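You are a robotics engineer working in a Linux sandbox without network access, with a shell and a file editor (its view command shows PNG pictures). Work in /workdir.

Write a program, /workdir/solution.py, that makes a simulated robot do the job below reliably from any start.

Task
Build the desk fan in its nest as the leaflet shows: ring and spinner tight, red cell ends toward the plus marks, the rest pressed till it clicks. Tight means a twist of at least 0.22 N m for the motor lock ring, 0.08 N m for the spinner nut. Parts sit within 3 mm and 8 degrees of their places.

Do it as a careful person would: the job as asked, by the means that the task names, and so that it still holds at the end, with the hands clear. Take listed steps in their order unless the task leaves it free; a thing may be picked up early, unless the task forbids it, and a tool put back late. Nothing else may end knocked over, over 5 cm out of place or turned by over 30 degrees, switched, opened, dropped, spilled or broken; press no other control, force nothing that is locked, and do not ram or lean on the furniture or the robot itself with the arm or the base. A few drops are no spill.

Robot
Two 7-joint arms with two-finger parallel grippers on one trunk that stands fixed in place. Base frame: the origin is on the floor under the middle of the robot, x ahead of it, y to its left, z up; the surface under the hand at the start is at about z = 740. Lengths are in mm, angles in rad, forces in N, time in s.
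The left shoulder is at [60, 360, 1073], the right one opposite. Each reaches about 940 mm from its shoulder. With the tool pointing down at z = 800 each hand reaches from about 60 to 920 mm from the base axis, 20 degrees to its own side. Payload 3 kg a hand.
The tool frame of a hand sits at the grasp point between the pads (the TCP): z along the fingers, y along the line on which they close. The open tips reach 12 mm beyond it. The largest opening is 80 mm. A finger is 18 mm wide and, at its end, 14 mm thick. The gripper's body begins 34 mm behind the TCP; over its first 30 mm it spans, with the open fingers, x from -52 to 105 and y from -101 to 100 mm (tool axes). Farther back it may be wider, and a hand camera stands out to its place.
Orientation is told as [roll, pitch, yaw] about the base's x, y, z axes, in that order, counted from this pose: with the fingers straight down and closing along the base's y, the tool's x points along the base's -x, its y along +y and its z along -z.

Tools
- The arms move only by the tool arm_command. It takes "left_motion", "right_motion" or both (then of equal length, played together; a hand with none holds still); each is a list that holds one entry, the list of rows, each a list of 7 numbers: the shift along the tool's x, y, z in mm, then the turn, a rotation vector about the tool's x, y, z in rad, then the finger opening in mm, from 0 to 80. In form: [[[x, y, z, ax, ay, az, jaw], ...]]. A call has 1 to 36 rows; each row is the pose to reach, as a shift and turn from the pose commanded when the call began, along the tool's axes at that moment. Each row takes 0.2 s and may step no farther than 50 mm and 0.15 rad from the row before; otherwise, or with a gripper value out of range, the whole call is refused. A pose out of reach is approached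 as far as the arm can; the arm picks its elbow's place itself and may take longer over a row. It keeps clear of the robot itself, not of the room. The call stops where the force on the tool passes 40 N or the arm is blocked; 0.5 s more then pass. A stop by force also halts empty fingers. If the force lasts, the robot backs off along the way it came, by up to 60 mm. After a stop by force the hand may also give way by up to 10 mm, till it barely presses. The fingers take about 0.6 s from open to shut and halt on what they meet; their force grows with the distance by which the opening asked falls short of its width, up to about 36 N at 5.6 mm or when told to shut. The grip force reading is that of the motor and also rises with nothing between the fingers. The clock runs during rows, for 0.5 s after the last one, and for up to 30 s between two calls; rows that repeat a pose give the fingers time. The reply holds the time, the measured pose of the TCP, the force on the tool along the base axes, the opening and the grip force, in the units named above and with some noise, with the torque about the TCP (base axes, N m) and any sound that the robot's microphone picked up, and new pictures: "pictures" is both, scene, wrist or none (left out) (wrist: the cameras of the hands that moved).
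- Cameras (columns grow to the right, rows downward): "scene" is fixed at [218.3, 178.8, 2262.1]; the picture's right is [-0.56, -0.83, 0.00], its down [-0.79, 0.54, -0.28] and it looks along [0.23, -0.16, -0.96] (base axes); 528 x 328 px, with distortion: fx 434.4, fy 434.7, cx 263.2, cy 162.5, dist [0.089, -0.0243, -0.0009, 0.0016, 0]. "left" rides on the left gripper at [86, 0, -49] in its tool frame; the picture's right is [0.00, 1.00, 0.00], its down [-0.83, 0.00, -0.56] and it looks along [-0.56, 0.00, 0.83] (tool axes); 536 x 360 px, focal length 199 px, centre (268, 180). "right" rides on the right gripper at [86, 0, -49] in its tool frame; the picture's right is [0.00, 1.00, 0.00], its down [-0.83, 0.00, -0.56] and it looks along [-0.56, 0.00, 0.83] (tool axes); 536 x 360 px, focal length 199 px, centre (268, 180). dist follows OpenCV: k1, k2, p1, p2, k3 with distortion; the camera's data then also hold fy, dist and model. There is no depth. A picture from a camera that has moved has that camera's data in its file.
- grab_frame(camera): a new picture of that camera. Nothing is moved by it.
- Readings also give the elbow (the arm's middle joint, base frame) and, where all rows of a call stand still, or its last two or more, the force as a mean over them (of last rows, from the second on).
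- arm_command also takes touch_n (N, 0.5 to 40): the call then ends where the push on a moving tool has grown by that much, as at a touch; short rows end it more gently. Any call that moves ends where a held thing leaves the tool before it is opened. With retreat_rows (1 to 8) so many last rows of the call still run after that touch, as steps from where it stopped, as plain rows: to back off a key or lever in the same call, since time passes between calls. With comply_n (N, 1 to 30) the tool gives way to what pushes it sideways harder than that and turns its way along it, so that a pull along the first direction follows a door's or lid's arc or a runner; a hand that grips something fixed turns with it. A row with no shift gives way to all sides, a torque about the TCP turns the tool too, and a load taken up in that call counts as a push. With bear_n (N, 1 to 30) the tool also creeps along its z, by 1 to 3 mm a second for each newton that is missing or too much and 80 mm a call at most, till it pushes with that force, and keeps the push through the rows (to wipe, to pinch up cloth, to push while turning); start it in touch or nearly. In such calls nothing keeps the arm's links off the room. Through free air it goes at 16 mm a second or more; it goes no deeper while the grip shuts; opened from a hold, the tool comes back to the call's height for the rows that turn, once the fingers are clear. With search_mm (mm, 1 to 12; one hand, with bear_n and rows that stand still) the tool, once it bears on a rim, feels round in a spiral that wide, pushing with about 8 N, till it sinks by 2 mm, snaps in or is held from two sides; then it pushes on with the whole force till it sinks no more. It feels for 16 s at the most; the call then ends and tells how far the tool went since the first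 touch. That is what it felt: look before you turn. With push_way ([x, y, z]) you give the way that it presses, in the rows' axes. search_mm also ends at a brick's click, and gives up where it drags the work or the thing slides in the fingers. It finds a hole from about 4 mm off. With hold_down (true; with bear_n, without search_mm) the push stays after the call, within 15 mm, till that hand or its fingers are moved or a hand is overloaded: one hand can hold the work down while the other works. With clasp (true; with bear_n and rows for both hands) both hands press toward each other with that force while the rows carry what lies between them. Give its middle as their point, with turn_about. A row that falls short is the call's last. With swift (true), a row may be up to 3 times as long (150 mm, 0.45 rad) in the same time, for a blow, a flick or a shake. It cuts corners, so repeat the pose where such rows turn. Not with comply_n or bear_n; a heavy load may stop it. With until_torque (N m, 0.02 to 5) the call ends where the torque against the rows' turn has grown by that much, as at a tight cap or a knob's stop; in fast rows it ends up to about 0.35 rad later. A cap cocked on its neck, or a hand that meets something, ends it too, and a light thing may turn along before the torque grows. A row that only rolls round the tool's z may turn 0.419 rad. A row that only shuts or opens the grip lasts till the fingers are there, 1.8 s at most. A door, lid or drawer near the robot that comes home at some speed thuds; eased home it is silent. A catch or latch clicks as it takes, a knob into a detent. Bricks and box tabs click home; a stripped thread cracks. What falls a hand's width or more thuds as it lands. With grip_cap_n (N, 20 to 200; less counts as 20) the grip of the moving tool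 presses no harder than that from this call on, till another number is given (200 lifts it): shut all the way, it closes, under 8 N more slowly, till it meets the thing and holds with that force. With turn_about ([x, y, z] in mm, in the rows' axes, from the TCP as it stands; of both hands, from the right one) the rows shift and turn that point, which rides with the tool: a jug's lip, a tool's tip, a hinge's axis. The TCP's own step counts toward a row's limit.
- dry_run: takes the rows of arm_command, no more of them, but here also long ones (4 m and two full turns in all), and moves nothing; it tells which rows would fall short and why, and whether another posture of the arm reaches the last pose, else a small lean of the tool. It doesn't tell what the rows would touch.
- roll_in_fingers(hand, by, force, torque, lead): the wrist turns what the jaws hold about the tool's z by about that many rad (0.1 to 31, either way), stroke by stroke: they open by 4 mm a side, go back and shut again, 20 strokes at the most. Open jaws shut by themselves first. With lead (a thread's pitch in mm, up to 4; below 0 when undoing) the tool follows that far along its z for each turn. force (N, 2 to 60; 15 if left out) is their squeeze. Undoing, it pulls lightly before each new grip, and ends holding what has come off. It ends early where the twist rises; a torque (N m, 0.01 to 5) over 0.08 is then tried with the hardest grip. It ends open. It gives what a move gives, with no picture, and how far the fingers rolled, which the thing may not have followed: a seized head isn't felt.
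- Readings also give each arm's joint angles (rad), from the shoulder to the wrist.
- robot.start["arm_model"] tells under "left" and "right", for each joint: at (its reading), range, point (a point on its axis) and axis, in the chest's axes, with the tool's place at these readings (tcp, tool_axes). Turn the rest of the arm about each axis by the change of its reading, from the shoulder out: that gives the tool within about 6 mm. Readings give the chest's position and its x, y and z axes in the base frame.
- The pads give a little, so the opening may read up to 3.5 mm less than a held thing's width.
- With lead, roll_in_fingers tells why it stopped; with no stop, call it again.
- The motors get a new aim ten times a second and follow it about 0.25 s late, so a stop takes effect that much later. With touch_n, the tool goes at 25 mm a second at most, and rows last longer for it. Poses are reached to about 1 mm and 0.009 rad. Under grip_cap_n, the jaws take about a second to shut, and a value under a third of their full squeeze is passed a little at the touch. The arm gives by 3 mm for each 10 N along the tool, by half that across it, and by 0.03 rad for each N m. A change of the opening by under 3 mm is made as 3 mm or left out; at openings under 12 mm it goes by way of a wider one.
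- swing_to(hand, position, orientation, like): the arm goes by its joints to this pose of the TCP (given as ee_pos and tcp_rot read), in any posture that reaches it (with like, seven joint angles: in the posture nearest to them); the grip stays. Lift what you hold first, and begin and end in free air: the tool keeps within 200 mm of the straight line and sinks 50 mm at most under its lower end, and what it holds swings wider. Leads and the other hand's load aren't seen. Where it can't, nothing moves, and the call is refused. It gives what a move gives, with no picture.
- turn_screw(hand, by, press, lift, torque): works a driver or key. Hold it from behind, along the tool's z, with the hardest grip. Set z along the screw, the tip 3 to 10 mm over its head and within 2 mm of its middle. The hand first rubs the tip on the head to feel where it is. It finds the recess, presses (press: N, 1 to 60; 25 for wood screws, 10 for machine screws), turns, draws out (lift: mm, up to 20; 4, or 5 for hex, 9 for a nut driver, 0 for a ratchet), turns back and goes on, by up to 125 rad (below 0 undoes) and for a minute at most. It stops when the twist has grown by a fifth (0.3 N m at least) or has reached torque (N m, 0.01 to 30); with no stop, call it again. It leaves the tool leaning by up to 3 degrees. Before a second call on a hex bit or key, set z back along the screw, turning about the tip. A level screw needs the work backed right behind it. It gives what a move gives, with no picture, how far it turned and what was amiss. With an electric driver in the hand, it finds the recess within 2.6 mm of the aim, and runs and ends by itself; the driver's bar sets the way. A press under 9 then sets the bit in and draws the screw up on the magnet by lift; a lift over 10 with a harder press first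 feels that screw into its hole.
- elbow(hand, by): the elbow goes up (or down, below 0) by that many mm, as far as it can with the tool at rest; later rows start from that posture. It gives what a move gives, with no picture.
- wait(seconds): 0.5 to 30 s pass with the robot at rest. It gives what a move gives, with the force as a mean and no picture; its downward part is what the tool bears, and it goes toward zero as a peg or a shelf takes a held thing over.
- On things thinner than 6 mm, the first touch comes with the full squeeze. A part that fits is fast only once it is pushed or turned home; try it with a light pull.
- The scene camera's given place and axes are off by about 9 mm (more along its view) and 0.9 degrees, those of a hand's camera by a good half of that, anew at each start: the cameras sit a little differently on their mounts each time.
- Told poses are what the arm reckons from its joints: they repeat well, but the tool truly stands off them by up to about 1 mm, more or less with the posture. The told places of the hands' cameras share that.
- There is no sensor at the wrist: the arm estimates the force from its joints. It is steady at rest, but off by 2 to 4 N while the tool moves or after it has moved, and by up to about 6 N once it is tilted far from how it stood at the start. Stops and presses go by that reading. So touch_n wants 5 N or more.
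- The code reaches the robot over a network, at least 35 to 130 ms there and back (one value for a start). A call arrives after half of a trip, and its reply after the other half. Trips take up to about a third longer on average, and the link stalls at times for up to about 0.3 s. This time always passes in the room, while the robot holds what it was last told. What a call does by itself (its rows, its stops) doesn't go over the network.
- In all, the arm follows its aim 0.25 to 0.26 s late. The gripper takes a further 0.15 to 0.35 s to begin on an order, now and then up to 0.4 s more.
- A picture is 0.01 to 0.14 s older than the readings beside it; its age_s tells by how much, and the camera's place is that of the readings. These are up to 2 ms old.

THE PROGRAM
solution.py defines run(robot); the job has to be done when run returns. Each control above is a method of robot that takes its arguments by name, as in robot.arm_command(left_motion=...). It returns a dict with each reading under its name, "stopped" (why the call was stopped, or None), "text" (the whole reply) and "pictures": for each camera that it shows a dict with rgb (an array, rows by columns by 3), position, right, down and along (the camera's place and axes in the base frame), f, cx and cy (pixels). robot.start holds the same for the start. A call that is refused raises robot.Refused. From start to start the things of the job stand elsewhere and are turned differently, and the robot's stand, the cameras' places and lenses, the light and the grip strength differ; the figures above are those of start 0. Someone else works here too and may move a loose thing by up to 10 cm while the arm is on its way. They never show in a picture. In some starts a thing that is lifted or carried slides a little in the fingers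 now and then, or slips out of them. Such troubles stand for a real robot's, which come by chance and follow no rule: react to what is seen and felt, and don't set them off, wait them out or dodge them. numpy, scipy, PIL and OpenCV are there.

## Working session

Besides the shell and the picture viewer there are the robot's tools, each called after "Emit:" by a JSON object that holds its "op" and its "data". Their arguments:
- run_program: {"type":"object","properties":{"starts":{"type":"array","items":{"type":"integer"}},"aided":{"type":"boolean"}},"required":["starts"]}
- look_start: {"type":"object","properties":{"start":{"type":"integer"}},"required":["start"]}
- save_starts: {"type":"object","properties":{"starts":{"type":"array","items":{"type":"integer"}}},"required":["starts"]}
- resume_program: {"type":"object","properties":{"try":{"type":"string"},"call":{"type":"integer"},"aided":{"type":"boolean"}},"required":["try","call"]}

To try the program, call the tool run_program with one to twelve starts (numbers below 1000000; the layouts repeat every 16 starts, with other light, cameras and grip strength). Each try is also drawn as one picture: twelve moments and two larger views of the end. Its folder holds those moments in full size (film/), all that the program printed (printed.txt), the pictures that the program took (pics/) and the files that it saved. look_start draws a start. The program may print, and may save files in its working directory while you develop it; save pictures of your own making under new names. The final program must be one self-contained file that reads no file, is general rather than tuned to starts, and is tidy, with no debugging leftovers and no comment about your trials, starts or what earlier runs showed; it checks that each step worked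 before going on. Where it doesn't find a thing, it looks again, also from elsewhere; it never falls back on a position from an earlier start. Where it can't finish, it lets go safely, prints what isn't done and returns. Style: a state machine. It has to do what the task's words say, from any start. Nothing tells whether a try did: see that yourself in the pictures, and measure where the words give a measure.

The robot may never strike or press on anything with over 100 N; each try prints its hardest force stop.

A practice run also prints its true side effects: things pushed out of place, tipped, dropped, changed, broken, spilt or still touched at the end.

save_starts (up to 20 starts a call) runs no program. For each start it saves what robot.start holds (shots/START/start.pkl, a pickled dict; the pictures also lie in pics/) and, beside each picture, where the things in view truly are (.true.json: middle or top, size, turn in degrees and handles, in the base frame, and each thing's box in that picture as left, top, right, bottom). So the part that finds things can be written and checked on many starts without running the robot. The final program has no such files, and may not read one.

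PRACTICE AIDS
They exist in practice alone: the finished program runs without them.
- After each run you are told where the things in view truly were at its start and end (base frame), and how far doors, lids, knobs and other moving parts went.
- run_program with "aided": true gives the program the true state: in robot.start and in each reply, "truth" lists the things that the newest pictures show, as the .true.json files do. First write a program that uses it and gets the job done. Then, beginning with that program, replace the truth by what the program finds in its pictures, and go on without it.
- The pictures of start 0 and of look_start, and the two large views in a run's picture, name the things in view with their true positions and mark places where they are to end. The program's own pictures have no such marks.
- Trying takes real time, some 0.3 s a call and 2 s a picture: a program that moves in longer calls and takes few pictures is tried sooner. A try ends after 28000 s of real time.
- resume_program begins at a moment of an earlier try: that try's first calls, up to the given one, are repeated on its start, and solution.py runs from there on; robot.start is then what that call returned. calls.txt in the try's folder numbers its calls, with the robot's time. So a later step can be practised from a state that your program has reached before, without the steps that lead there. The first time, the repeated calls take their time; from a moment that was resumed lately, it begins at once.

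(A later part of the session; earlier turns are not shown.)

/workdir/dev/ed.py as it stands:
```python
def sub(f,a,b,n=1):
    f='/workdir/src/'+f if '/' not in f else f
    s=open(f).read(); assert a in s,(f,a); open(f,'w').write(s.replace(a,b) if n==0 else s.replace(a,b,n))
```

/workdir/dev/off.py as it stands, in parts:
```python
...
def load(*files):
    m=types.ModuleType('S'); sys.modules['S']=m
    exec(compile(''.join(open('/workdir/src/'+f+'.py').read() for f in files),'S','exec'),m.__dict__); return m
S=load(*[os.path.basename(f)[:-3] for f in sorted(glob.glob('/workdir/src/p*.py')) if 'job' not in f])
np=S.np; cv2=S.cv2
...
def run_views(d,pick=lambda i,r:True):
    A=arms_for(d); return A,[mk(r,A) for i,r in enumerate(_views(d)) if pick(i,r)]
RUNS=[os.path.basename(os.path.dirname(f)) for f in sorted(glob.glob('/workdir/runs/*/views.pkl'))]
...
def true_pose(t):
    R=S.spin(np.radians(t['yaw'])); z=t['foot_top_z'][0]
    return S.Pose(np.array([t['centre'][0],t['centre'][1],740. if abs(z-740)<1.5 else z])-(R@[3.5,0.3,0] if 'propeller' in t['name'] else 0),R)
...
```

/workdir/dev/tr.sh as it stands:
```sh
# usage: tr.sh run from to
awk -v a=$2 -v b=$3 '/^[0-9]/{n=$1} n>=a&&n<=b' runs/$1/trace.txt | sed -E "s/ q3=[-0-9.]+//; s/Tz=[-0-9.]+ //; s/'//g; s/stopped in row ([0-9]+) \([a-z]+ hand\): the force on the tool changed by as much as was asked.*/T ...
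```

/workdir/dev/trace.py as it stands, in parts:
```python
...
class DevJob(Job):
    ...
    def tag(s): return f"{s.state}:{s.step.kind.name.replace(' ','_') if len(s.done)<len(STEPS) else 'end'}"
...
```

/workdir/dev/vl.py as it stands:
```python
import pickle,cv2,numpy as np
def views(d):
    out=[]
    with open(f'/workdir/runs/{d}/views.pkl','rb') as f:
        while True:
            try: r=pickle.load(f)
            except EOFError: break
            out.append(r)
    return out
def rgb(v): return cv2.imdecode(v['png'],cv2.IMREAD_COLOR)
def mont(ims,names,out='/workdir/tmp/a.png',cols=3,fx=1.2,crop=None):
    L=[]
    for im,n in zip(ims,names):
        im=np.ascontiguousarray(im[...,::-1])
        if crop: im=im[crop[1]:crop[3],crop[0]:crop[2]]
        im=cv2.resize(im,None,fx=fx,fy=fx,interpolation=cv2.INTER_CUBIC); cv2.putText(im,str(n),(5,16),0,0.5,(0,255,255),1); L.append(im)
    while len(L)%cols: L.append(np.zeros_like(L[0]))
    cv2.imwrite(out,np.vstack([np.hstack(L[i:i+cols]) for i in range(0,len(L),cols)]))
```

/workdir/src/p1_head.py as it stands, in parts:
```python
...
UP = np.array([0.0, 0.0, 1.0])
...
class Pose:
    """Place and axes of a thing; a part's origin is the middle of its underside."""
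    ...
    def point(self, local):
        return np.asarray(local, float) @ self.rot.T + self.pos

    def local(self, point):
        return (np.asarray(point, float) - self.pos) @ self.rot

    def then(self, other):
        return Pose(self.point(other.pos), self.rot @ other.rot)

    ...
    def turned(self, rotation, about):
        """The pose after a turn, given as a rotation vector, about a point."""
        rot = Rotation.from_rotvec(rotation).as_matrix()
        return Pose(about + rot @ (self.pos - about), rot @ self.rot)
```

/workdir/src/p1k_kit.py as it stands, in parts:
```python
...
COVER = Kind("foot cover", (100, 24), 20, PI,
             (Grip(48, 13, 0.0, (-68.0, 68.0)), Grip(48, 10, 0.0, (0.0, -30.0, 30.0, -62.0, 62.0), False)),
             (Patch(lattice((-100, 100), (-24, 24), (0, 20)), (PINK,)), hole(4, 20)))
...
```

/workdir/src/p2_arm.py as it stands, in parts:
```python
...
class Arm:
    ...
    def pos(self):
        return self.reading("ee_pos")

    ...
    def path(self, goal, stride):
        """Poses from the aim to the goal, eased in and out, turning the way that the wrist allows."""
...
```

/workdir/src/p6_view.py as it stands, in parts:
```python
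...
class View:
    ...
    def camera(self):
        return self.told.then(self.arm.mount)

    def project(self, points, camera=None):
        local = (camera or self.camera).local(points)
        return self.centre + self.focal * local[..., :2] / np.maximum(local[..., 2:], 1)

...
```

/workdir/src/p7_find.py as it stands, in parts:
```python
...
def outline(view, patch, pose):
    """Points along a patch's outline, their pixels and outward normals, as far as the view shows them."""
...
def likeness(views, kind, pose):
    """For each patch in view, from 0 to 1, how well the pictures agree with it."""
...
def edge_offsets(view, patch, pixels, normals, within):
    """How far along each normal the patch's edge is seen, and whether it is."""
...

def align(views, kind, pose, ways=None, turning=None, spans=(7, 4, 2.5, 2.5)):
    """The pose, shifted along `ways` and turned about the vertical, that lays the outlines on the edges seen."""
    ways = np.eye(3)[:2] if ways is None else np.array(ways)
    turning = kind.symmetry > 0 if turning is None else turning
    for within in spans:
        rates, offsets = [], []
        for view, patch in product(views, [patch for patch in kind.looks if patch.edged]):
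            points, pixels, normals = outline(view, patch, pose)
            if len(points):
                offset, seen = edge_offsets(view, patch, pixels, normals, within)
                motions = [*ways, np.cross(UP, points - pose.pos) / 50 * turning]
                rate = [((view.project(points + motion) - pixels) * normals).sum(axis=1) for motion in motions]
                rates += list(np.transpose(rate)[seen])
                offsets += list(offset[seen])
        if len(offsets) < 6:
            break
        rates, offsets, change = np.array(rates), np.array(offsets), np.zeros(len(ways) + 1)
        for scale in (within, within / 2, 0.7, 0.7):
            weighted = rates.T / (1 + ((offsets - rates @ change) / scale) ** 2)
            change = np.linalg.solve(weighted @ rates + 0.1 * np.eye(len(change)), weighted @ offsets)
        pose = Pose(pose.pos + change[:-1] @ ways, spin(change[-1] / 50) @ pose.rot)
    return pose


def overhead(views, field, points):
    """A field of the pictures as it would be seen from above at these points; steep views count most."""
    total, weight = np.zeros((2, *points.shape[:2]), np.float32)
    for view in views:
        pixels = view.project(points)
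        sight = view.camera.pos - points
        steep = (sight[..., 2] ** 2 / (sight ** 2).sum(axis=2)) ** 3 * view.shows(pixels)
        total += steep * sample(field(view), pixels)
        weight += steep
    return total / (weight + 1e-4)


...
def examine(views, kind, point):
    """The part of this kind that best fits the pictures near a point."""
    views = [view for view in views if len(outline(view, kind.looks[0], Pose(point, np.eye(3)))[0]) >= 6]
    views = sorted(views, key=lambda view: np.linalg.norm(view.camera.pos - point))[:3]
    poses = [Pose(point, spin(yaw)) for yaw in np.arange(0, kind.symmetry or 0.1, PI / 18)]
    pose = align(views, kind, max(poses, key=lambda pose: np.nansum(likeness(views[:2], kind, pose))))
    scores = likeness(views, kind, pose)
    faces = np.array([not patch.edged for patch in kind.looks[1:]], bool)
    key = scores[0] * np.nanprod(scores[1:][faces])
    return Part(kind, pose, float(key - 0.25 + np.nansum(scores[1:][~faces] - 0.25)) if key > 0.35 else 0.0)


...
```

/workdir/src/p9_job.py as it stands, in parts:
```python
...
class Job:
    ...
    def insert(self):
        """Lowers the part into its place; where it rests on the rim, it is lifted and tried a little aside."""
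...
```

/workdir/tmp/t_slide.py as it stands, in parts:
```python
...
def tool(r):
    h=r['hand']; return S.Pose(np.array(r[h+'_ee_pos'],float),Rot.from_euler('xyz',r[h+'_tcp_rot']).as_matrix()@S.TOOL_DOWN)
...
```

```bash
cd /workdir; grep -n 'foot_cover' runs/015_start14/trace.txt | head -1; sh dev/tr.sh 015_start14 335 425 200 | grep -vE 'approach|measure' | head -90; grep -h '40 N\|passed 40\|blocked' runs/015_start11/trace.txt | cut -c1-330; grep -n 'stopped' runs/015_start11/trace.txt | grep -v 'as much as was asked\|twist' | cut -c1-400
```

```text
426:388 choose:foot_cover r t=943.5 n=5  p=[559.7, 28.4, 929.5] r=[0.001, 0.002, -0.012] F=[0.6, 0.1, -1.4] Tz=0.0 w=0.0 q3=0.026 
335 press:battery_cell r t=853.8 n=2  p=[558.7, -29.3, 803.1] r=[0.0, 0.0, -0.01] F=[0.4, -0.1, -0.6] w=0.0 
336 press:battery_cell r t=854.9 n=2 {touch_n: 9} p=[559.8, -30.2, 789.3] r=[0.0, -0.002, -0.01] F=[0.9, 0.8, -0.1] w=0.0 
337 press:battery_cell r t=857.4 n=10 {bear_n: 8} p=[560.5, -30.3, 784.9] r=[0.002, -0.006, -0.012] F=[2.1, -1.5, 7.7] w=0.0 
338 press:battery_cell r t=859.6 n=8 {bear_n: 22} p=[561.3, -30.2, 780.1] r=[0.0, -0.007, -0.01] F=[-1.7, -4.9, 20.7] w=0.0 heard: snap
339 press:battery_cell r t=861.1 n=5  p=[559.2, -30.4, 799.5] r=[0.0, 0.0, -0.011] F=[1.1, -0.4, -1.4] w=0.0 
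340 press:battery_cell r t=861.8 n=1  p=[561.3, -30.1, 810.2] r=[0.0, 0.0, -0.011] F=[0.5, -0.5, -1.2] w=0.0 
# plan right final [ 800. -344.  758.] 18 34.0 yaw 2.05 pitch 0.00 -> [562.  88. 750.] yaw 1.56 cost 1.3 cpu 0.0
# fan right [684.12  26.86] -0.0134 goal [562.18  87.51]
348 pick:battery_cell r t=875.6 n=1  p=[800.8, -341.5, 775.8] r=[-0.002, 0.0, 2.052] F=[0.9, -0.3, 0.2] w=33.6 
349 pick:battery_cell r t=877.1 n=5 {touch_n: 12} p=[800.3, -341.8, 762.8] r=[-0.002, 0.0, 2.052] F=[0.5, 0.6, 0.2] w=33.6 
350 pick:battery_cell r t=877.9 n=1 {touch_n: 12} p=[800.5, -341.6, 757.9] r=[-0.002, 0.0, 2.052] F=[0.5, 0.4, 0.6] w=33.6 
351 pick:battery_cell r t=879.4 n=3  p=[800.5, -341.5, 758.0] r=[-0.002, 0.0, 2.052] F=[0.6, 0.4, 0.6] w=16.8 
352 carry:battery_cell r t=881.4 n=7  p=[799.8, -341.6, 855.8] r=[-0.002, -0.002, 2.052] F=[0.7, 0.2, -1.4] w=16.8 H=87.7 
353 carry:battery_cell r t=885.3 n=17  p=[559.6, 87.4, 855.6] r=[-0.138, 0.003, 1.559] F=[1.6, -0.8, -1.0] w=16.8 H=87.7 
354 insert:battery_cell r t=887.0 n=6  p=[559.5, 87.8, 797.6] r=[-0.138, 0.001, 1.561] F=[1.1, 0.6, -1.0] w=16.8 H=29.7 
355 insert:battery_cell r t=888.8 n=6 {touch_n: 9} p=[559.8, 87.4, 784.6] r=[-0.147, 0.003, 1.558] F=[1.4, 0.6, -1.5] w=16.8 H=16.7 
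356 insert:battery_cell r t=890.5 n=6 {touch_n: 7} p=[560.1, 87.4, 775.2] r=[-0.147, 0.002, 1.56] F=[0.8, -0.4, 1.5] w=16.8 H=7.3 
357 insert:battery_cell r t=892.3 n=6 {bear_n: 6} p=[560.2, 87.7, 773.5] r=[-0.148, 0.002, 1.56] F=[-0.4, -1.9, 5.8] w=16.8 H=5.6 
358 insert:battery_cell r t=894.2 n=3  p=[560.1, 87.6, 773.5] r=[-0.147, 0.002, 1.56] F=[1.0, 0.4, -0.3] w=25.8 H=5.6 
359 insert:battery_cell r t=895.8 n=5  p=[559.9, 87.6, 800.5] r=[-0.147, 0.002, 1.56] F=[0.2, 0.7, -1.7] w=25.8 
# press at [560.9  87.5 780. ] yaw -0.01 pitch 0.00
360 press:battery_cell r t=896.9 n=2  p=[560.3, 87.5, 890.3] r=[-0.147, 0.002, 1.559] F=[1.0, 0.5, 0.2] w=25.8 
361 press:battery_cell r t=900.4 n=15  p=[561.4, 88.0, 890.2] r=[0.003, 0.002, -0.014] F=[0.3, 1.3, -0.7] w=0.0 
362 press:battery_cell r t=901.3 n=2  p=[561.2, 87.4, 803.1] r=[0.003, 0.004, -0.015] F=[-0.4, 0.9, -0.2] w=0.0 
363 press:battery_cell r t=902.4 n=2 {touch_n: 9} p=[560.9, 87.5, 788.9] r=[0.002, 0.004, -0.015] F=[-0.4, 0.5, 0.0] w=0.0 
364 press:battery_cell r t=905.0 n=10 {bear_n: 8} p=[561.4, 87.3, 780.2] r=[0.003, 0.0, -0.015] F=[0.8, -1.2, 6.3] w=0.0 heard: snap
365 press:battery_cell r t=906.5 n=5  p=[560.2, 87.7, 807.2] r=[0.002, 0.004, -0.015] F=[1.4, -0.3, -0.5] w=0.0 
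# plan right final [ 521. -292.  767.] 6 22.0 yaw -0.48 pitch 0.00 -> [560.  29. 755.] yaw -0.01 cost 0.4 cpu 0.1
# fan right [684.12  26.86] -0.0134 goal [560.13  28.53]
370 pick:speed_board r t=914.3 n=1  p=[519.5, -292.2, 790.6] r=[-0.003, -0.003, -0.496] F=[0.9, 0.0, -0.5] w=21.8 
371 pick:speed_board r t=916.0 n=6 {touch_n: 12} p=[519.5, -292.0, 772.2] r=[-0.003, -0.003, -0.496] F=[1.0, 0.4, 0.0] w=21.8 
372 pick:speed_board r t=917.0 n=2 {touch_n: 12} p=[519.5, -292.8, 766.8] r=[-0.003, -0.003, -0.496] F=[1.0, 1.0, -0.6] w=21.8 
373 pick:speed_board r t=918.5 n=3  p=[519.4, -292.6, 766.9] r=[0.0, 0.003, -0.496] F=[1.7, 0.7, -1.0] w=5.0 
374 carry:speed_board r t=920.2 n=6  p=[519.7, -292.9, 832.6] r=[0.0, 0.003, -0.496] F=[0.9, 0.4, -1.7] w=5.0 H=50.7 
375 carry:speed_board r t=923.2 n=12  p=[558.8, 28.4, 832.5] r=[-0.002, 0.007, -0.012] F=[1.1, -0.7, 0.0] w=5.0 H=50.6 
376 insert:speed_board r t=924.1 n=2  p=[559.8, 29.0, 805.6] r=[-0.002, 0.005, -0.012] F=[0.6, -0.5, -0.5] w=5.0 H=23.7 
377 insert:speed_board r t=925.9 n=6 {touch_n: 9} p=[559.9, 28.9, 791.7] r=[-0.002, 0.005, -0.012] F=[1.0, 0.5, -0.1] w=5.0 H=9.8 
378 insert:speed_board r t=927.6 n=6 {touch_n: 7} p=[560.2, 29.0, 782.3] r=[-0.002, 0.005, -0.012] F=[0.8, 0.7, 0.4] w=5.0 H=0.4 
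379 insert:speed_board r t=929.4 n=6 {bear_n: 8} p=[560.6, 29.4, 781.6] r=[0.001, 0.0, -0.012] F=[0.8, 1.3, 7.6] w=5.0 H=-0.3 
380 insert:speed_board r t=931.5 n=8 {bear_n: 12.0} p=[560.6, 29.4, 781.6] r=[0.001, 0.0, -0.012] F=[-0.7, -0.2, 12.0] w=5.0 H=-0.3 
381 insert:speed_board r t=933.2 n=3  p=[560.5, 29.3, 781.6] r=[0.001, 0.002, -0.012] F=[0.5, 1.4, 0.4] w=14.1 H=-0.3 
382 insert:speed_board r t=934.8 n=5  p=[559.3, 28.6, 805.4] r=[0.001, 0.0, -0.012] F=[1.0, 1.1, -1.1] w=14.1 
383 insert:speed_board r t=935.5 n=1  p=[560.6, 29.0, 811.4] r=[0.001, 0.002, -0.012] F=[0.5, 1.0, -0.3] w=14.1 
# press at [560.1  28.5 799. ] yaw -0.01 pitch 0.00
384 press:speed_board r t=936.8 n=1  p=[560.8, 28.3, 821.0] r=[0.001, 0.002, -0.012] F=[0.5, 1.2, -0.2] w=0.0 
385 press:speed_board r t=937.8 n=2 {touch_n: 9} p=[560.9, 29.1, 808.1] r=[0.001, 0.002, -0.012] F=[1.7, 0.0, 1.3] w=0.0 
386 press:speed_board r t=940.4 n=10 {bear_n: 8} p=[560.7, 28.7, 798.9] r=[0.003, 0.0, -0.012] F=[0.7, -1.8, 6.8] w=0.0 
387 press:speed_board r t=941.9 n=5  p=[560.5, 28.4, 826.0] r=[0.001, 0.002, -0.012] F=[1.9, 0.6, -1.1] w=0.0 
388 choose:foot_cover r t=943.5 n=5  p=[559.7, 28.4, 929.5] r=[0.001, 0.002, -0.012] F=[0.6, 0.1, -1.4] w=0.0 
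389 choose:foot_cover r t=947.2 n=16  p=[397.3, -558.5, 1050.5] r=[0.0, -0.002, -0.007] F=[1.8, 1.7, -1.4] w=79.7 
# plan left final [648. 408. 766.] 48 64.0 yaw -0.69 pitch 0.13 -> [561.  29. 756.] yaw -1.58 cost 2.8 cpu 0.0
# fan left [685.07  27.99] -0.0082 goal [561.07  29.01]
393 pick:foot_cover l t=953.4 n=1  p=[647.2, 407.3, 779.1] r=[0.0, 0.133, -0.697] F=[1.9, -0.4, 0.5] w=64.0 
394 pick:foot_cover l t=954.4 n=2 {touch_n: 12} p=[647.4, 407.5, 770.8] r=[0.0, 0.133, -0.697] F=[3.2, 0.3, 2.1] w=64.0 
395 pick:foot_cover l t=955.1 n=1 {touch_n: 12} p=[647.9, 407.7, 766.6] r=[0.0, 0.133, -0.697] F=[3.2, 0.3, 1.3] w=64.0 
396 pick:foot_cover l t=956.7 n=3  p=[647.8, 407.8, 766.1] r=[-0.004, 0.126, -0.698] F=[2.3, -0.1, 1.0] w=47.4 
397 carry:foot_cover l t=958.8 n=8  p=[647.4, 407.9, 874.3] r=[-0.003, 0.124, -0.698] F=[3.7, 0.1, -0.2] w=47.4 H=92.1 
398 carry:foot_cover l t=962.5 n=16  p=[560.6, -39.1, 874.9] r=[-0.004, 0.124, -1.58] F=[2.2, -1.4, -0.9] w=47.4 H=92.7 
399 insert:foot_cover l t=964.5 n=7  p=[561.0, -39.2, 811.8] r=[-0.004, 0.124, -1.58] F=[1.6, -0.3, -0.5] w=47.4 H=29.6 
400 insert:foot_cover l t=966.2 n=6 {touch_n: 9} p=[561.4, -39.4, 801.1] r=[0.004, 0.136, -1.574] F=[1.8, 1.9, 4.4] w=47.4 H=19.7 
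401 insert:foot_cover l t=968.3 n=10 {touch_n: 7} p=[560.7, -40.3, 791.5] r=[-0.003, 0.126, -1.585] F=[2.4, -1.4, -1.5] w=47.4 H=9.4 TOUCH7
402 insert:foot_cover l t=970.0 n=6 {bear_n: 8} p=[560.6, -40.3, 786.2] r=[-0.011, 0.112, -1.581] F=[2.7, 0.2, 8.8] w=47.4 H=3.1 
403 insert:foot_cover l t=972.0 n=3  p=[560.7, -40.3, 786.2] r=[-0.011, 0.11, -1.581] F=[4.4, 0.0, -0.1] w=55.4 H=3.0 
404 insert:foot_cover l t=973.5 n=5  p=[561.2, -39.5, 812.8] r=[-0.009, 0.119, -1.581] F=[3.5, -0.3, -1.7] w=55.4 
# press at [561.3  51.  788. ] yaw -0.01 pitch 0.00
405 press:foot_cover l t=974.5 n=2  p=[560.4, -39.6, 889.2] r=[-0.011, 0.119, -1.581] F=[2.7, -0.4, -2.4] w=55.4 
406 press:foot_cover l t=978.0 n=15  p=[560.2, 50.0, 890.1] r=[0.0, 0.0, -0.004] F=[3.0, -1.5, 0.4] w=0.0 
407 press:foot_cover l t=978.9 n=2  p=[561.1, 51.1, 810.4] r=[0.0, 0.0, -0.005] F=[3.0, -1.1, 0.1] w=0.0 
408 press:foot_cover l t=980.3 n=2 {touch_n: 9} p=[560.9, 50.6, 801.2] r=[-0.002, 0.0, -0.005] F=[2.6, -0.8, 3.6] w=0.0 TOUCH2
409 press:foot_cover l t=982.8 n=10 {bear_n: 8} p=[561.1, 50.6, 800.8] r=[-0.004, -0.002, -0.007] F=[1.7, -1.3, 7.3] w=0.0 
410 press:foot_cover l t=984.4 n=5  p=[560.9, 51.0, 828.0] r=[0.0, 0.0, -0.005] F=[3.0, -1.2, -1.8] w=0.0 
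# press at [560.9   7.  788. ] yaw -0.01 pitch 0.00
411 press:foot_cover l t=985.3 n=2  p=[560.7, 7.1, 810.0] r=[0.0, 0.002, -0.012] F=[2.5, 0.0, -0.1] w=0.0 
412 press:foot_cover l t=986.6 n=2 {touch_n: 9} p=[561.1, 6.9, 800.0] r=[-0.002, 0.0, -0.012] F=[2.8, 0.6, 3.3] w=0.0 TOUCH2
413 press:foot_cover l t=989.2 n=10 {bear_n: 8} p=[561.1, 6.7, 799.4] r=[0.0, -0.002, -0.012] F=[1.2, 2.0, 8.2] w=0.0 
414 press:foot_cover l t=991.3 n=8 {bear_n: 30} p=[561.4, 6.0, 798.0] r=[0.007, -0.005, -0.012] F=[-7.5, 6.0, 30.4] w=0.0 
415 press:foot_cover l t=992.9 n=5  p=[561.1, 6.7, 815.2] r=[0.0, -0.002, -0.012] F=[4.1, -0.1, -1.4] w=0.0 
416 press:foot_cover l t=993.8 n=2  p=[561.2, 6.9, 828.2] r=[0.002, -0.002, -0.012] F=[3.5, -2.0, -0.1] w=0.0 
# press at [561.3  51.  788. ] yaw -0.01 pitch 0.00
417 press:foot_cover l t=994.8 n=2  p=[560.9, 50.5, 810.2] r=[-0.002, -0.002, -0.012] F=[1.9, -2.1, -0.3] w=0.0 
418 press:foot_cover l t=996.1 n=2 {touch_n: 9} p=[561.2, 50.6, 801.3] r=[0.0, -0.002, -0.012] F=[3.4, -0.2, 2.4] w=0.0 TOUCH2
419 press:foot_cover l t=998.6 n=10 {bear_n: 8} p=[561.3, 50.7, 800.8] r=[-0.002, -0.003, -0.014] F=[1.9, -0.9, 7.9] w=0.0 
420 press:foot_cover l t=1000.1 n=5  p=[561.0, 50.9, 827.7] r=[0.0, -0.002, -0.012] F=[3.2, -0.8, -1.5] w=0.0 
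421 take_out:foot_cover l t=1001.1 n=2  p=[561.1, 51.8, 889.7] r=[0.0, -0.002, -0.01] F=[3.0, -1.2, -0.2] w=0.0 
422 take_out:foot_cover l t=1004.6 n=15  p=[561.0, -39.5, 889.9] r=[0.0, 0.133, -1.574] F=[3.2, -0.2, -0.1] w=55.5 
423 take_out:foot_cover l t=1005.6 n=2  p=[561.1, -39.0, 834.8] r=[0.0, 0.133, -1.572] F=[1.0, 0.6, 1.8] w=55.5 
424 pick:foot_cover l t=1006.5 n=2  p=[560.5, -38.9, 807.7] r=[0.0, 0.133, -1.572] F=[2.5, -0.2, 1.3] w=55.5 
425 pick:foot_cover l t=1007.5 n=2 {touch_n: 12} p=[560.7, -38.6, 800.1] r=[0.0, 0.133, -1.572] F=[2.6, -0.7, 1.3] w=55.5 
148 insert:spinner_nut r t=363.5 n=10 {'bear_n': 5} p=[685.1, 30.8, 821.4] r=[0.002, -0.003, 1.308] F=[0.0, 0.2, -0.8] Tz=0.05 w=24.8 q3=0.265 H=6.2 stopped in row 4 (right hand): the force on the tool passed its limit at 40 N (the readings are from after the stop); the commanded pose is now the measured one
162:148 insert:spinner_nut r t=363.5 n=10 {'bear_n': 5} p=[685.1, 30.8, 821.4] r=[0.002, -0.003, 1.308] F=[0.0, 0.2, -0.8] Tz=0.05 w=24.8 q3=0.265 H=6.2 stopped in row 4 (right hand): the force on the tool passed its limit at 40 N (the readings are from after the stop); the commanded pose is now the measured one
```

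View /workdir/runs/015_start14/film.png

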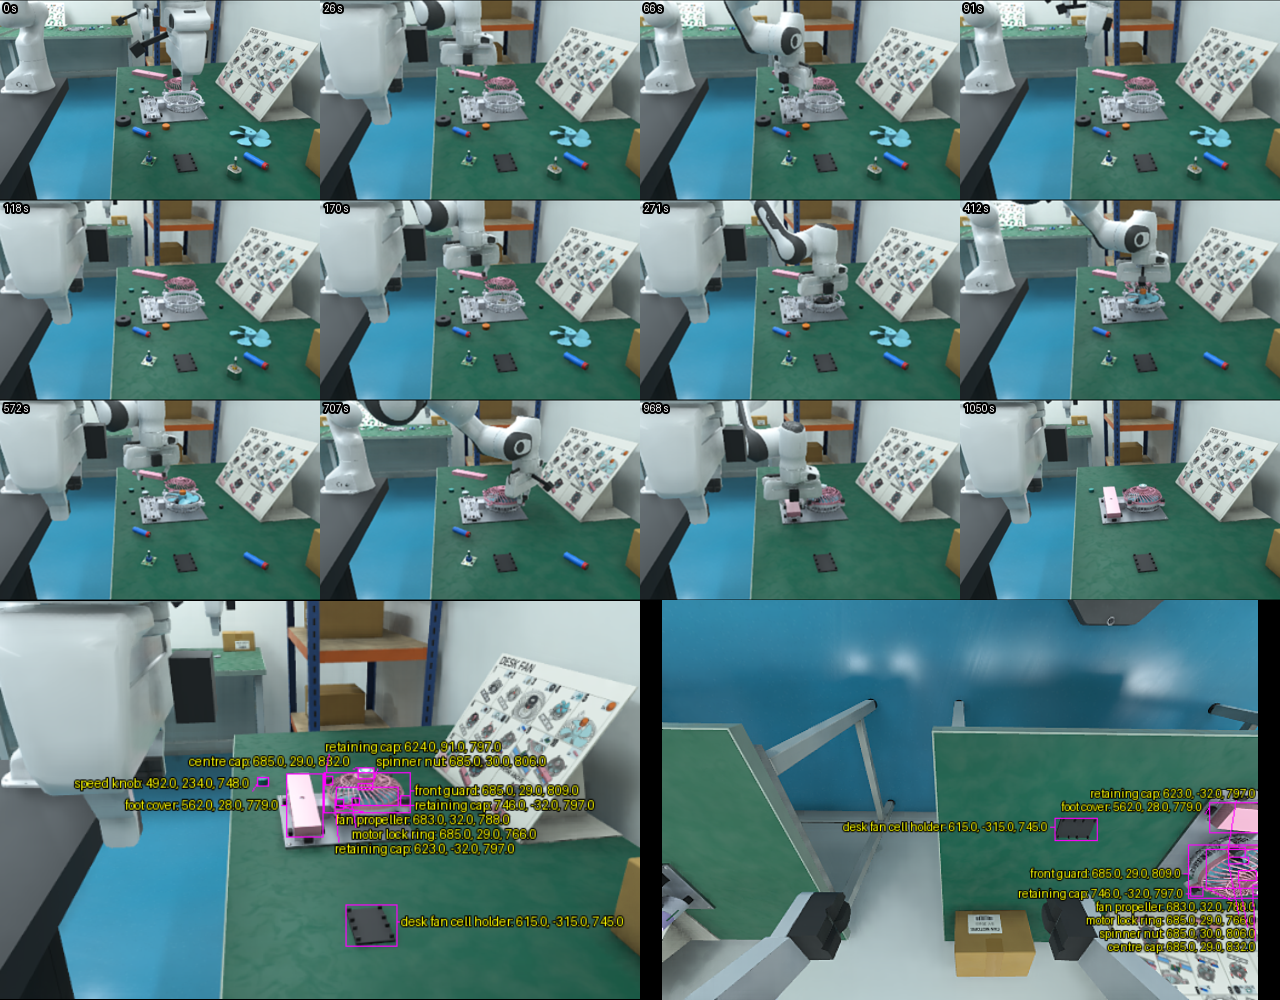

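```bash
cd /workdir && cat > tmp/t_sh.py <<'E'
import sys; sys.path.insert(0,'dev')
from off import *
ims=[];names=[]
for d in ('012_start0','012_start1','012_start3','012_start8'):
    A,V=run_views(d,lambda i,r:r['tag'] in('check:speed_board','insert:foot_cover','check:foot_cover'))
    cal=pickle.load(open(f'runs/{d}/cal.pkl','rb'))
    for v in V[:3]:
        b=[t for t in v.truth if 'body' in t['name']] or [t for t in V[0].truth if 'body' in t['name']]
        bd=[t for w in V for t in w.truth if 'board' in t['name']][0]
        c=v.project(np.array([*bd['centre'][:2],780.])); 
        im=cv2.getRectSubPix(v.rgb.astype(np.uint8),(110,110),tuple(map(float,c))); ims.append(im); names.append(d[4:]+v.tag[:12]+str(np.round(v.camera.pos-[*bd['centre'][:2],787]).astype(int)))
mont(ims,names,cols=3,fx=3.4)
E
python3 tmp/t_sh.py
```

```text
(no output)
```

View /workdir/tmp/a.png

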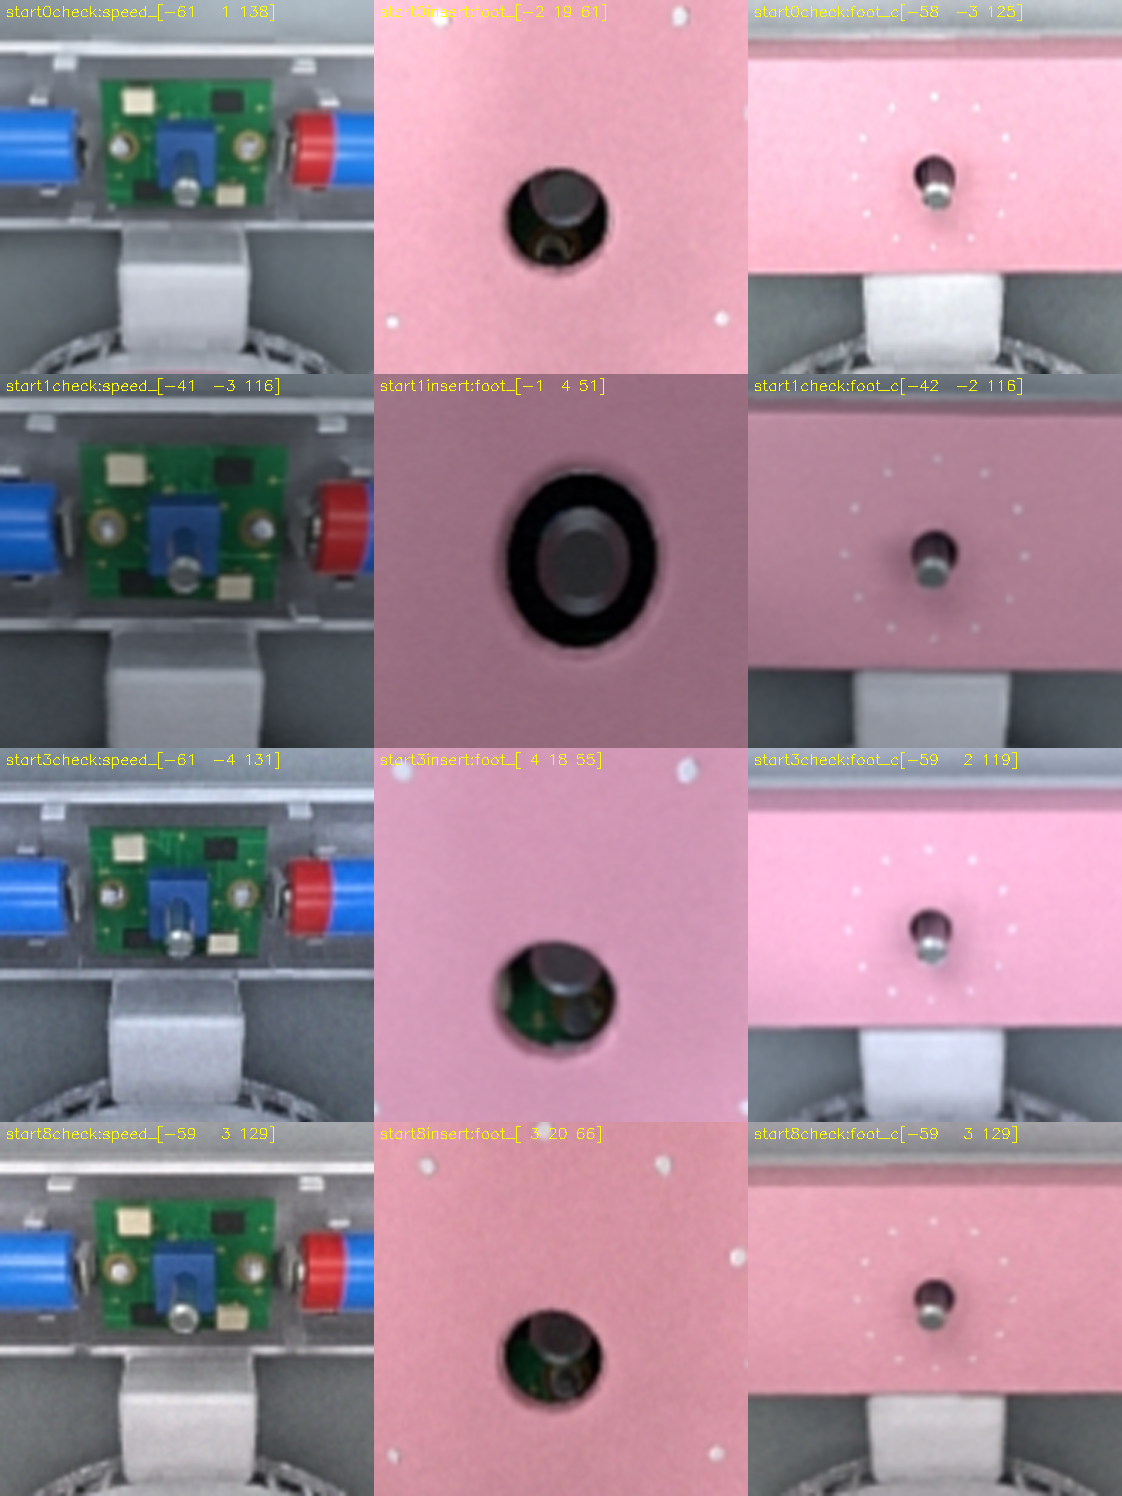

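```bash
cd /workdir && cat > dev/sum.py <<'E'
import sys,re,glob
for d in sorted(sum([glob.glob('/workdir/runs/'+a+'*') for a in sys.argv[1:]],[])):
    out=[];cur=None
    for l in open(d+'/trace.txt'):
        if l.startswith('# SETBACK'): out.append('!!'+l[10:60].strip()); cur=None
        if l.startswith('# plan'):
            cur=None
            if 'RELAY' in l: out.append('R')
        m=re.match(r'\d+ (insert|press):(\S+) (.) .*bear_n\': ([\d.]+).* F=\[([^]]*)\]',l)
        if m:
            key=m[1]+m[2]
            if key!=cur: out.append(('\n  ' if m[2] in('front_guard','centre_cap','speed_board') and m[1]=='insert' else ' ')+(m[2].split('_')[-1][:5]+m[3] if m[1]=='insert' else 'P')); cur=key
            h=re.search(r'H=(\S+)',l); F=[float(x) for x in m[5].split(',')]
            out.append((h[1] if h else m[4][:2]+'N')+('*' if 'snap' in l else '')+(f'(F{max(abs(F[0]),abs(F[1])):.0f})' if max(abs(F[0]),abs(F[1]))>7 and h else ''))
        if 'pop' in l: out.append('POP')
        if 'thud' in l: out.append('THUD')
        if 'limit at' in l or 'blocked' in l: out.append('FORCESTOP'+l.split()[0])
    print(d.split('/')[-1],*out)
E
python3 dev/sum.py 015; sh dev/tr.sh 015_start11 143 152 200
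```

```text
015_start11  motorr 11.1 0.5  P 8N  ringr 3.8  P 8N  proper 25.5 0.3  P 8N  nutr 6.2 FORCESTOP148  P 8N 
  guardl -0.2 -0.4  P 8N  capl 0.8 -0.1*  capr -0.7 -2.4*  capl -0.1 -1.1*(F10)  capl 0.0 -1.0* 
  capl -0.0 -0.9*  cellr 5.7  P 8N* R  celll 5.8  P 8N 22N* 
  boardr 0.1 0.1  P 8N  coverl 1.2  P 8N 30N*  knobl 0.5 0.1  P 8N 25N*
015_start14  motorr 0.1 0.1  P 8N  ringl 4.2  P 8N  proper -0.1 -0.1  P 8N  nutr 5.5  P 8N 
  guardl -0.0 -0.3  P 8N R  capl -0.1 -1.6*  capr -0.0 -2.0*  capl -0.0 -1.0*  capl -0.1* -0.1 
  capr 0.0 -1.2*  cellr 5.5  P 8N 22N*  cellr 5.6  P 8N* 
  boardr -0.3 -0.3  P 8N  coverl 3.1  P 8N 8N 30N 8N !!pick the fingers shut to 0 mm, not on the part !!choose it is nowhere to be seen
015_start5  motorl 11.5 11.2  P 8N R  ringl 4.0  P 8N  proper 26.7 5.5  P 8N R  nutl 5.7  P 8N 
  guardl -0.1 -0.1  P 8N  capl -0.2 -1.2*  capl -0.2 -1.2*  capl 0.1 -0.9*  capl -0.0 -1.2*(F8) 
  capl 0.4 -0.7*  cellr 6.6  P 8N 22N*  cellr 13.9 6.3  P 8N 22N* 
  boardr -0.7 -0.7  P 8N  coverl 1.0  P 8N 30N*  knobl -0.7 -1.2  P 8N 25N*
015_start7  motorl 10.7 -0.6  P 8N R  ringl 4.3  P 8N  propel 22.9 0.0  P 8N R  nutl 5.6  P 8N 
  guardl 0.3 0.2  P 8N  capl -0.5 -1.4*  capl -0.6 -2.8*  capl 0.3 -0.7*  capl 1.3 0.2* 
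  capl -0.7* -0.7  celll 6.5  P 8N 22N* R  celll 6.5  P 8N 22N* 
  boardr 0.1 0.0  P 8N  coverl 2.4  P 8N 30N*  knobl 0.7 -0.6*
143 pick:spinner_nut r t=355.4 n=3  p=[463.7, -83.8, 756.2] r=[-0.002, 0.0, 1.305] F=[0.6, -0.4, 0.4] w=24.8 
144 carry:spinner_nut r t=357.2 n=6  p=[464.1, -83.4, 835.1] r=[0.002, 0.003, 1.305] F=[0.3, 0.3, -2.9] w=24.8 H=19.9 
145 carry:spinner_nut r t=359.7 n=10  p=[687.1, 29.6, 834.3] r=[0.004, 0.003, 1.305] F=[-0.9, 0.2, -1.4] w=24.8 H=19.1 
146 insert:spinner_nut r t=360.5 n=1  p=[687.0, 29.4, 838.5] r=[0.004, 0.002, 1.305] F=[0.8, 0.2, -0.7] w=24.8 H=23.3 
147 insert:spinner_nut r t=362.2 n=6 {touch_n: 9} p=[686.7, 30.3, 825.9] r=[-0.003, -0.004, 1.306] F=[1.3, 0.9, -0.3] w=24.8 H=10.7 
148 insert:spinner_nut r t=363.5 n=10 {bear_n: 5} p=[685.1, 30.8, 821.4] r=[0.002, -0.003, 1.308] F=[0.0, 0.2, -0.8] w=24.8 H=6.2 stopped in row 4 (right hand): the force on the tool passed its limit 
149 screw:spinner_nut r t=402.7 n=0 {by: 9.42477796076938, force: 20, torque: 0.12, lead: 1} p=[684.6, 30.7, 818.4] r=[0.009, 0.011, 1.3] F=[1.2, -0.1, 0.2] w=39.2 fingers rolled: 9.425 | strokes: 5
150 screw:spinner_nut r t=403.5 n=1  p=[686.1, 30.6, 818.3] r=[-0.002, 0.001, 1.3] F=[0.5, 1.0, -1.2] w=39.2 
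151 screw:spinner_nut r t=443.6 n=0 {by: 9.42477796076938, force: 20, torque: 0.12, lead: 1} p=[684.5, 31.0, 815.9] r=[-0.007, 0.005, 1.297] F=[-0.7, 1.5, -0.2] w=39.2 fingers rolled: 9.425 | strokes:
152 screw:spinner_nut r t=444.4 n=1  p=[686.5, 30.1, 816.3] r=[0.005, 0.002, 1.297] F=[-0.5, 0.1, -0.5] w=39.2 
```

```bash
cd /workdir && for r in 015_start5 015_start7 015_start11; do echo $r; grep '^# cal' runs/$r/trace.txt; grep -E 'insert:fan_(motor|prop)|press:fan_(motor|prop).*bear|^# fan' runs/$r/trace.txt | head -24 | sed -E "s/ q3=[-0-9.]+//; s/Tz=[-0-9.]+ //; s/'//g; s/t=[0-9.]+ //; s/stopped in row ([0-9]+) \([a-z]+ hand\): the force on the tool changed by as much as was asked.*/TOUCH\1/" | grep -vE 'n=[0-9]+  p' | cut -c1-170; done
```

```text
015_start5
# cal left [735.73  79.89 740.  ] -0.0008 [ 3.9 -1.   0.9]
# cal right [734.77  78.22 740.  ] -0.0018 [ 0.3  2.9 -1.3]
# fan left [735.78  79.55] -0.0008 goal [735.78  79.55]
71 insert:fan_motor l n=6 {touch_n: 9} p=[736.2, 79.7, 795.4] r=[0.002, 0.005, 0.004] F=[1.2, -0.3, 0.9] w=27.2 H=17.1 
72 insert:fan_motor l n=9 {touch_n: 7} p=[735.9, 79.6, 790.0] r=[0.003, 0.005, 0.004] F=[-1.1, 0.6, 2.2] w=27.2 H=11.7 TOUCH6
73 insert:fan_motor l n=6 {bear_n: 8} p=[735.9, 79.7, 789.8] r=[0.002, 0.003, 0.004] F=[-3.8, 1.8, 7.6] w=27.2 H=11.5 
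74 insert:fan_motor l n=8 {bear_n: 12.0} p=[735.8, 79.8, 789.5] r=[0.002, 0.002, 0.004] F=[-6.1, 2.7, 11.2] w=27.2 H=11.2 
79 press:fan_motor l n=10 {bear_n: 8} p=[736.3, 79.5, 819.1] r=[0.0, -0.007, 0.003] F=[-1.7, 1.0, 7.4] w=0.0 
# fan left [736.4   79.36] -0.0008 goal [736.4   79.36]
# fan right [735.19  78.4 ] 0.0019 goal [735.19  78.4 ]
140 insert:fan_propeller r n=6 {touch_n: 9} p=[735.7, 78.7, 839.3] r=[0.0, -0.241, 1.049] F=[-0.2, 0.7, 0.8] w=31.2 H=32.2 
141 insert:fan_propeller r n=15 {touch_n: 7} p=[735.5, 78.5, 834.1] r=[0.0, -0.239, 1.049] F=[-1.3, 0.2, 1.5] w=31.2 H=27.0 TOUCH6
142 insert:fan_propeller r n=6 {bear_n: 8} p=[735.4, 78.6, 833.8] r=[0.0, -0.241, 1.049] F=[-4.0, -1.1, 7.4] w=31.2 H=26.7 
143 insert:fan_propeller r n=8 {bear_n: 12.0} p=[734.9, 78.1, 812.6] r=[0.0, -0.241, 1.049] F=[-1.0, -0.1, 1.1] w=31.2 H=5.5 
148 press:fan_propeller r n=10 {bear_n: 8} p=[738.5, 82.9, 813.0] r=[-0.002, -0.242, 1.049] F=[0.6, 1.0, 7.9] w=13.2 
# fan left [736.28  79.66] -0.0014 goal [736.28  79.66]
# fan left [736.04  79.82] 0.0032 goal [736.04  79.82]
# fan left [736.26  79.94] -0.0009 goal [797.81 141.38]
# fan left [736.1   79.56] -0.0031 goal [797.41  17.88]
# fan left [736.24  79.09] -0.0028 goal [674.91 140.76]
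015_start7
# cal left [684.35 179.36 740.  ] -0.0032 [0.4 1.3 5.8]
# cal right [685.16 180.75 740.  ] -0.0017 [-0.7  1.7  9.6]
# fan left [684.24 179.41] -0.0028 goal [684.24 179.41]
66 insert:fan_motor l n=6 {touch_n: 9} p=[685.1, 179.2, 795.1] r=[-0.002, 0.002, 0.0] F=[0.4, 0.5, 2.0] w=27.4 H=17.2 
67 insert:fan_motor l n=9 {touch_n: 7} p=[684.7, 179.8, 788.8] r=[-0.002, 0.004, 0.0] F=[-2.1, 0.2, -0.6] w=27.4 H=10.9 TOUCH7
68 insert:fan_motor l n=6 {bear_n: 8} p=[684.5, 179.8, 788.6] r=[-0.002, 0.0, 0.0] F=[-6.1, 1.3, 7.7] w=27.4 H=10.7 
69 insert:fan_motor l n=8 {bear_n: 12.0} p=[684.2, 179.6, 777.3] r=[0.002, 0.0, -0.005] F=[-3.5, 0.8, 10.4] w=27.4 H=-0.6 
74 press:fan_motor l n=10 {bear_n: 8} p=[685.1, 179.2, 817.8] r=[0.002, -0.005, -0.005] F=[1.4, -0.4, 7.6] w=0.0 
# fan left [684.98 179.58] -0.0025 goal [684.98 179.58]
# fan left [684.64 179.42] 0.0018 goal [684.64 179.42]
136 insert:fan_propeller l n=6 {touch_n: 9} p=[685.1, 179.1, 837.1] r=[0.0, 0.002, -1.04] F=[-1.1, -1.6, 0.5] w=32.0 H=32.2 
137 insert:fan_propeller l n=15 {touch_n: 7} p=[685.1, 179.3, 831.9] r=[0.0, 0.002, -1.04] F=[-1.2, -0.3, 1.8] w=32.0 H=27.0 TOUCH5
138 insert:fan_propeller l n=6 {bear_n: 8} p=[685.1, 179.5, 827.8] r=[0.0, 0.002, -1.04] F=[-1.4, -0.4, -1.4] w=32.0 H=22.9 
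139 insert:fan_propeller l n=8 {bear_n: 12.0} p=[685.5, 179.6, 804.9] r=[0.002, 0.0, -1.04] F=[-3.9, 1.4, 12.7] w=32.0 H=0.0 
144 press:fan_propeller l n=10 {bear_n: 8} p=[684.9, 179.2, 810.0] r=[0.0, 0.002, -1.04] F=[-3.6, 1.2, 9.8] w=13.1 
# fan left [684.8  179.21] -0.0011 goal [684.8  179.21]
# fan left [684.11 178.94] -0.0013 goal [684.11 178.94]
# fan left [684.5 178.6] -0.0041 goal [746.25 239.84]
# fan left [684.12 178.7 ] -0.0061 goal [745.24 116.83]
# fan left [684.28 178.72] -0.0053 goal [623.11 240.54]
015_start11
# cal left [684.69  30.33 740.  ] -0.0035 [-0.5 -1.7  6.7]
# cal right [685.58  30.56 740.  ] -0.0012 [-0.3  0.3  2.5]
# fan right [685.37  30.58] 0.0003 goal [685.37  30.58]
71 insert:fan_motor r n=6 {touch_n: 9} p=[685.9, 30.4, 795.1] r=[0.007, -0.002, -0.003] F=[-0.1, 0.5, -0.1] w=27.4 H=16.8 
72 insert:fan_motor r n=9 {touch_n: 7} p=[686.0, 30.9, 789.6] r=[-0.002, 0.004, 0.002] F=[-0.1, -0.2, 0.2] w=27.4 H=11.3 TOUCH6
73 insert:fan_motor r n=6 {bear_n: 8} p=[685.9, 31.0, 789.4] r=[0.0, 0.0, 0.002] F=[-4.0, -2.5, 7.3] w=27.4 H=11.1 
74 insert:fan_motor r n=8 {bear_n: 12.0} p=[685.7, 30.4, 778.8] r=[0.0, 0.002, 0.002] F=[0.6, -0.9, -1.5] w=27.4 H=0.5 
79 press:fan_motor r n=10 {bear_n: 8} p=[685.7, 30.8, 819.1] r=[0.0, 0.0, 0.002] F=[-1.3, -1.9, 8.0] w=0.0 
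# fan right [686.06  30.03] -0.0013 goal [686.06  30.03]
# fan right [685.92  30.6 ] 0.0024 goal [685.92  30.6 ]
123 insert:fan_propeller r n=6 {touch_n: 9} p=[686.2, 30.5, 839.2] r=[-0.004, -0.236, 1.311] F=[0.1, 0.1, 1.2] w=31.4 H=32.0 
124 insert:fan_propeller r n=15 {touch_n: 7} p=[685.6, 31.1, 834.1] r=[-0.002, -0.236, 1.311] F=[2.3, -1.5, 1.1] w=31.4 H=26.9 TOUCH6
125 insert:fan_propeller r n=6 {bear_n: 8} p=[685.4, 30.5, 832.7] r=[-0.002, -0.236, 1.311] F=[1.8, 0.2, 1.3] w=31.4 H=25.5 
126 insert:fan_propeller r n=8 {bear_n: 12.0} p=[685.7, 30.2, 807.5] r=[-0.002, -0.235, 1.32] F=[2.0, 0.1, 0.5] w=31.4 H=0.3 
131 press:fan_propeller r n=10 {bear_n: 8} p=[686.2, 30.9, 811.2] r=[0.002, 0.004, 1.314] F=[-2.7, -2.8, 8.8] w=13.3 
# fan right [686.81  30.19] -0.0018 goal [686.81  30.19]
# fan left [685.34  30.11] -0.004 goal [685.34  30.11]
# fan left [685.08  29.91] -0.0039 goal [746.82  91.17]
# fan right [686.02  29.62] -0.0033 goal [747.32 -32.08]
# fan left [685.2  29.8] -0.0041 goal [623.95  91.55]
```

```bash
cd /workdir && cat > tmp/e3.py <<'E'
import sys; sys.path.insert(0,'dev')
from ed import sub
s=open('src/p7_find.py').read()
a=s.index('def align('); b=s.index('def overhead(')
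s=s[:a]+'''def align(views, kind, pose, ways=np.eye(3)[:2], axes=UP[None]):
    """The pose, shifted along `ways` and turned about `axes`, that lays the outlines on the edges seen."""
    for within in (7, 4, 2.5, 2.5):
        rates, offsets = [], []
        for view, patch in product(views, [patch for patch in kind.looks if patch.edged]):
            points, pixels, normals = outline(view, patch, pose)
            if len(points):
                offset, seen = edge_offsets(view, patch, pixels, normals, within)
                motions = [*ways, *(np.cross(axis, points - pose.pos) / 50 for axis in axes)]
                rate = [((view.project(points + motion) - pixels) * normals).sum(axis=1) for motion in motions]
                rates += list(np.transpose(rate)[seen])
                offsets += list(offset[seen])
        if len(offsets) < 6:
            break
        rates, offsets, change = np.array(rates), np.array(offsets), np.zeros(len(ways) + len(axes))
        for scale in (within, within / 2, 0.7, 0.7):
            weighted = rates.T / (1 + ((offsets - rates @ change) / scale) ** 2)
            change = np.linalg.solve(weighted @ rates + 0.1 * np.eye(len(change)), weighted @ offsets)
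        pose = pose.turned(change[len(ways):] @ axes / 50, pose.pos)
        pose = Pose(pose.pos + change[:len(ways)] @ ways, pose.rot)
    return pose


def swung(view, kind, pose):
    """The pose of a long part that may have swung about the line between the pads, or None."""
    axes = view.tool.rot.T
    poses = [pose.turned(angle * axes[1], view.tool.pos) for angle in np.arange(-0.24, 0.24, 0.012)]
    pose = align([view], kind, max(poses, key=lambda pose: np.nansum(likeness([view], kind, pose))), axes, axes[1:])
    return pose if all(likeness([view], kind, pose) > 0.4) else None


'''+s[b:]
open('src/p7_find.py','w').write(s)
sub('p7_find.py','''    pose = align(views, kind, max(poses, key=lambda pose: np.nansum(likeness(views[:2], kind, pose))))
''','''    pose = max(poses, key=lambda pose: np.nansum(likeness(views[:2], kind, pose)))
    pose = align(views, kind, pose, axes=UP[None] * (kind.symmetry > 0))
''')
E
python3 tmp/e3.py; cat > tmp/t_cov.py <<'E'
import sys; sys.path.insert(0,'dev')
from off import *
from scipy.spatial.transform import Rotation as Rot
ims=[];names=[]
for d in RUNS:
    A,V=run_views(d,lambda i,r:r['tag'] in('pick:foot_cover','insert:foot_cover') and r['hold'] is not None or r['tag']=='pick:foot_cover')
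    for v in V:
        t=[t for t in v.truth if 'cover' in t['name']][0]
        if v.rec['hold'] is not None: pose=v.tool.then(S.Pose(*v.rec['hold']))
        else: pose=true_pose(t)
        if v.tool.local(pose.pos)[0]<40: continue
        p=S.swung(v,S.COVER,pose)
        if p is None: print(d,v.tag,'none'); continue
        top=lambda q:v.tool.local(q.point([0,0,20]))
        print(d,v.tag[:4],np.round(top(p)-top(pose),2),np.round(Rot.from_matrix(p.rot@pose.rot.T).as_rotvec()@v.tool.rot,3),'z',round(p.pos[2],1),t['centre'][2]-10,np.round(S.likeness([v],S.COVER,p),2))
        im=v.rgb.astype(np.uint8).copy()
        for patch in S.COVER.looks:
            for q in S.outline(v,patch,p)[1]: cv2.circle(im,tuple(np.rint(q*8).astype(int)),6,(255,255,0),-1,cv2.LINE_AA,3)
        ims.append(im); names.append(d+v.tag)
mont(ims[:6],names,cols=2,fx=1.2)
E
python3 tmp/t_cov.py
```

```text
012_start0 pick [ 0.24 -1.03  0.62] [-0.    -0.007 -0.01 ] z 739.4 740.0 [1. 1.]
012_start0 inse [ 0.55 -0.54  3.56] [-0.    -0.046 -0.007] z 772.3 773.0 [1. 1.]
012_start1 pick [0.37 0.06 0.75] [-0.    -0.009 -0.004] z 739.3 740.0 [0.99 1.  ]
012_start1 inse [0.51 0.46 0.67] [ 0.    -0.009 -0.005] z 775.3 776.0 [1. 1.]
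012_start3 pick [0.93 0.54 0.32] [ 0.    -0.005  0.005] z 739.7 740.0 [1. 1.]
012_start3 inse [0.82 0.47 0.25] [ 0.    -0.005  0.004] z 775.9 776.0 [1. 1.]
012_start8 pick [ 0.02 -0.53  0.43] [-0.    -0.004 -0.004] z 739.6 740.0 [1. 1.]
012_start8 inse [ 0.16 -0.01  0.1 ] [-0.    -0.006 -0.005] z 776.5 777.0 [0.99 1.  ]
```

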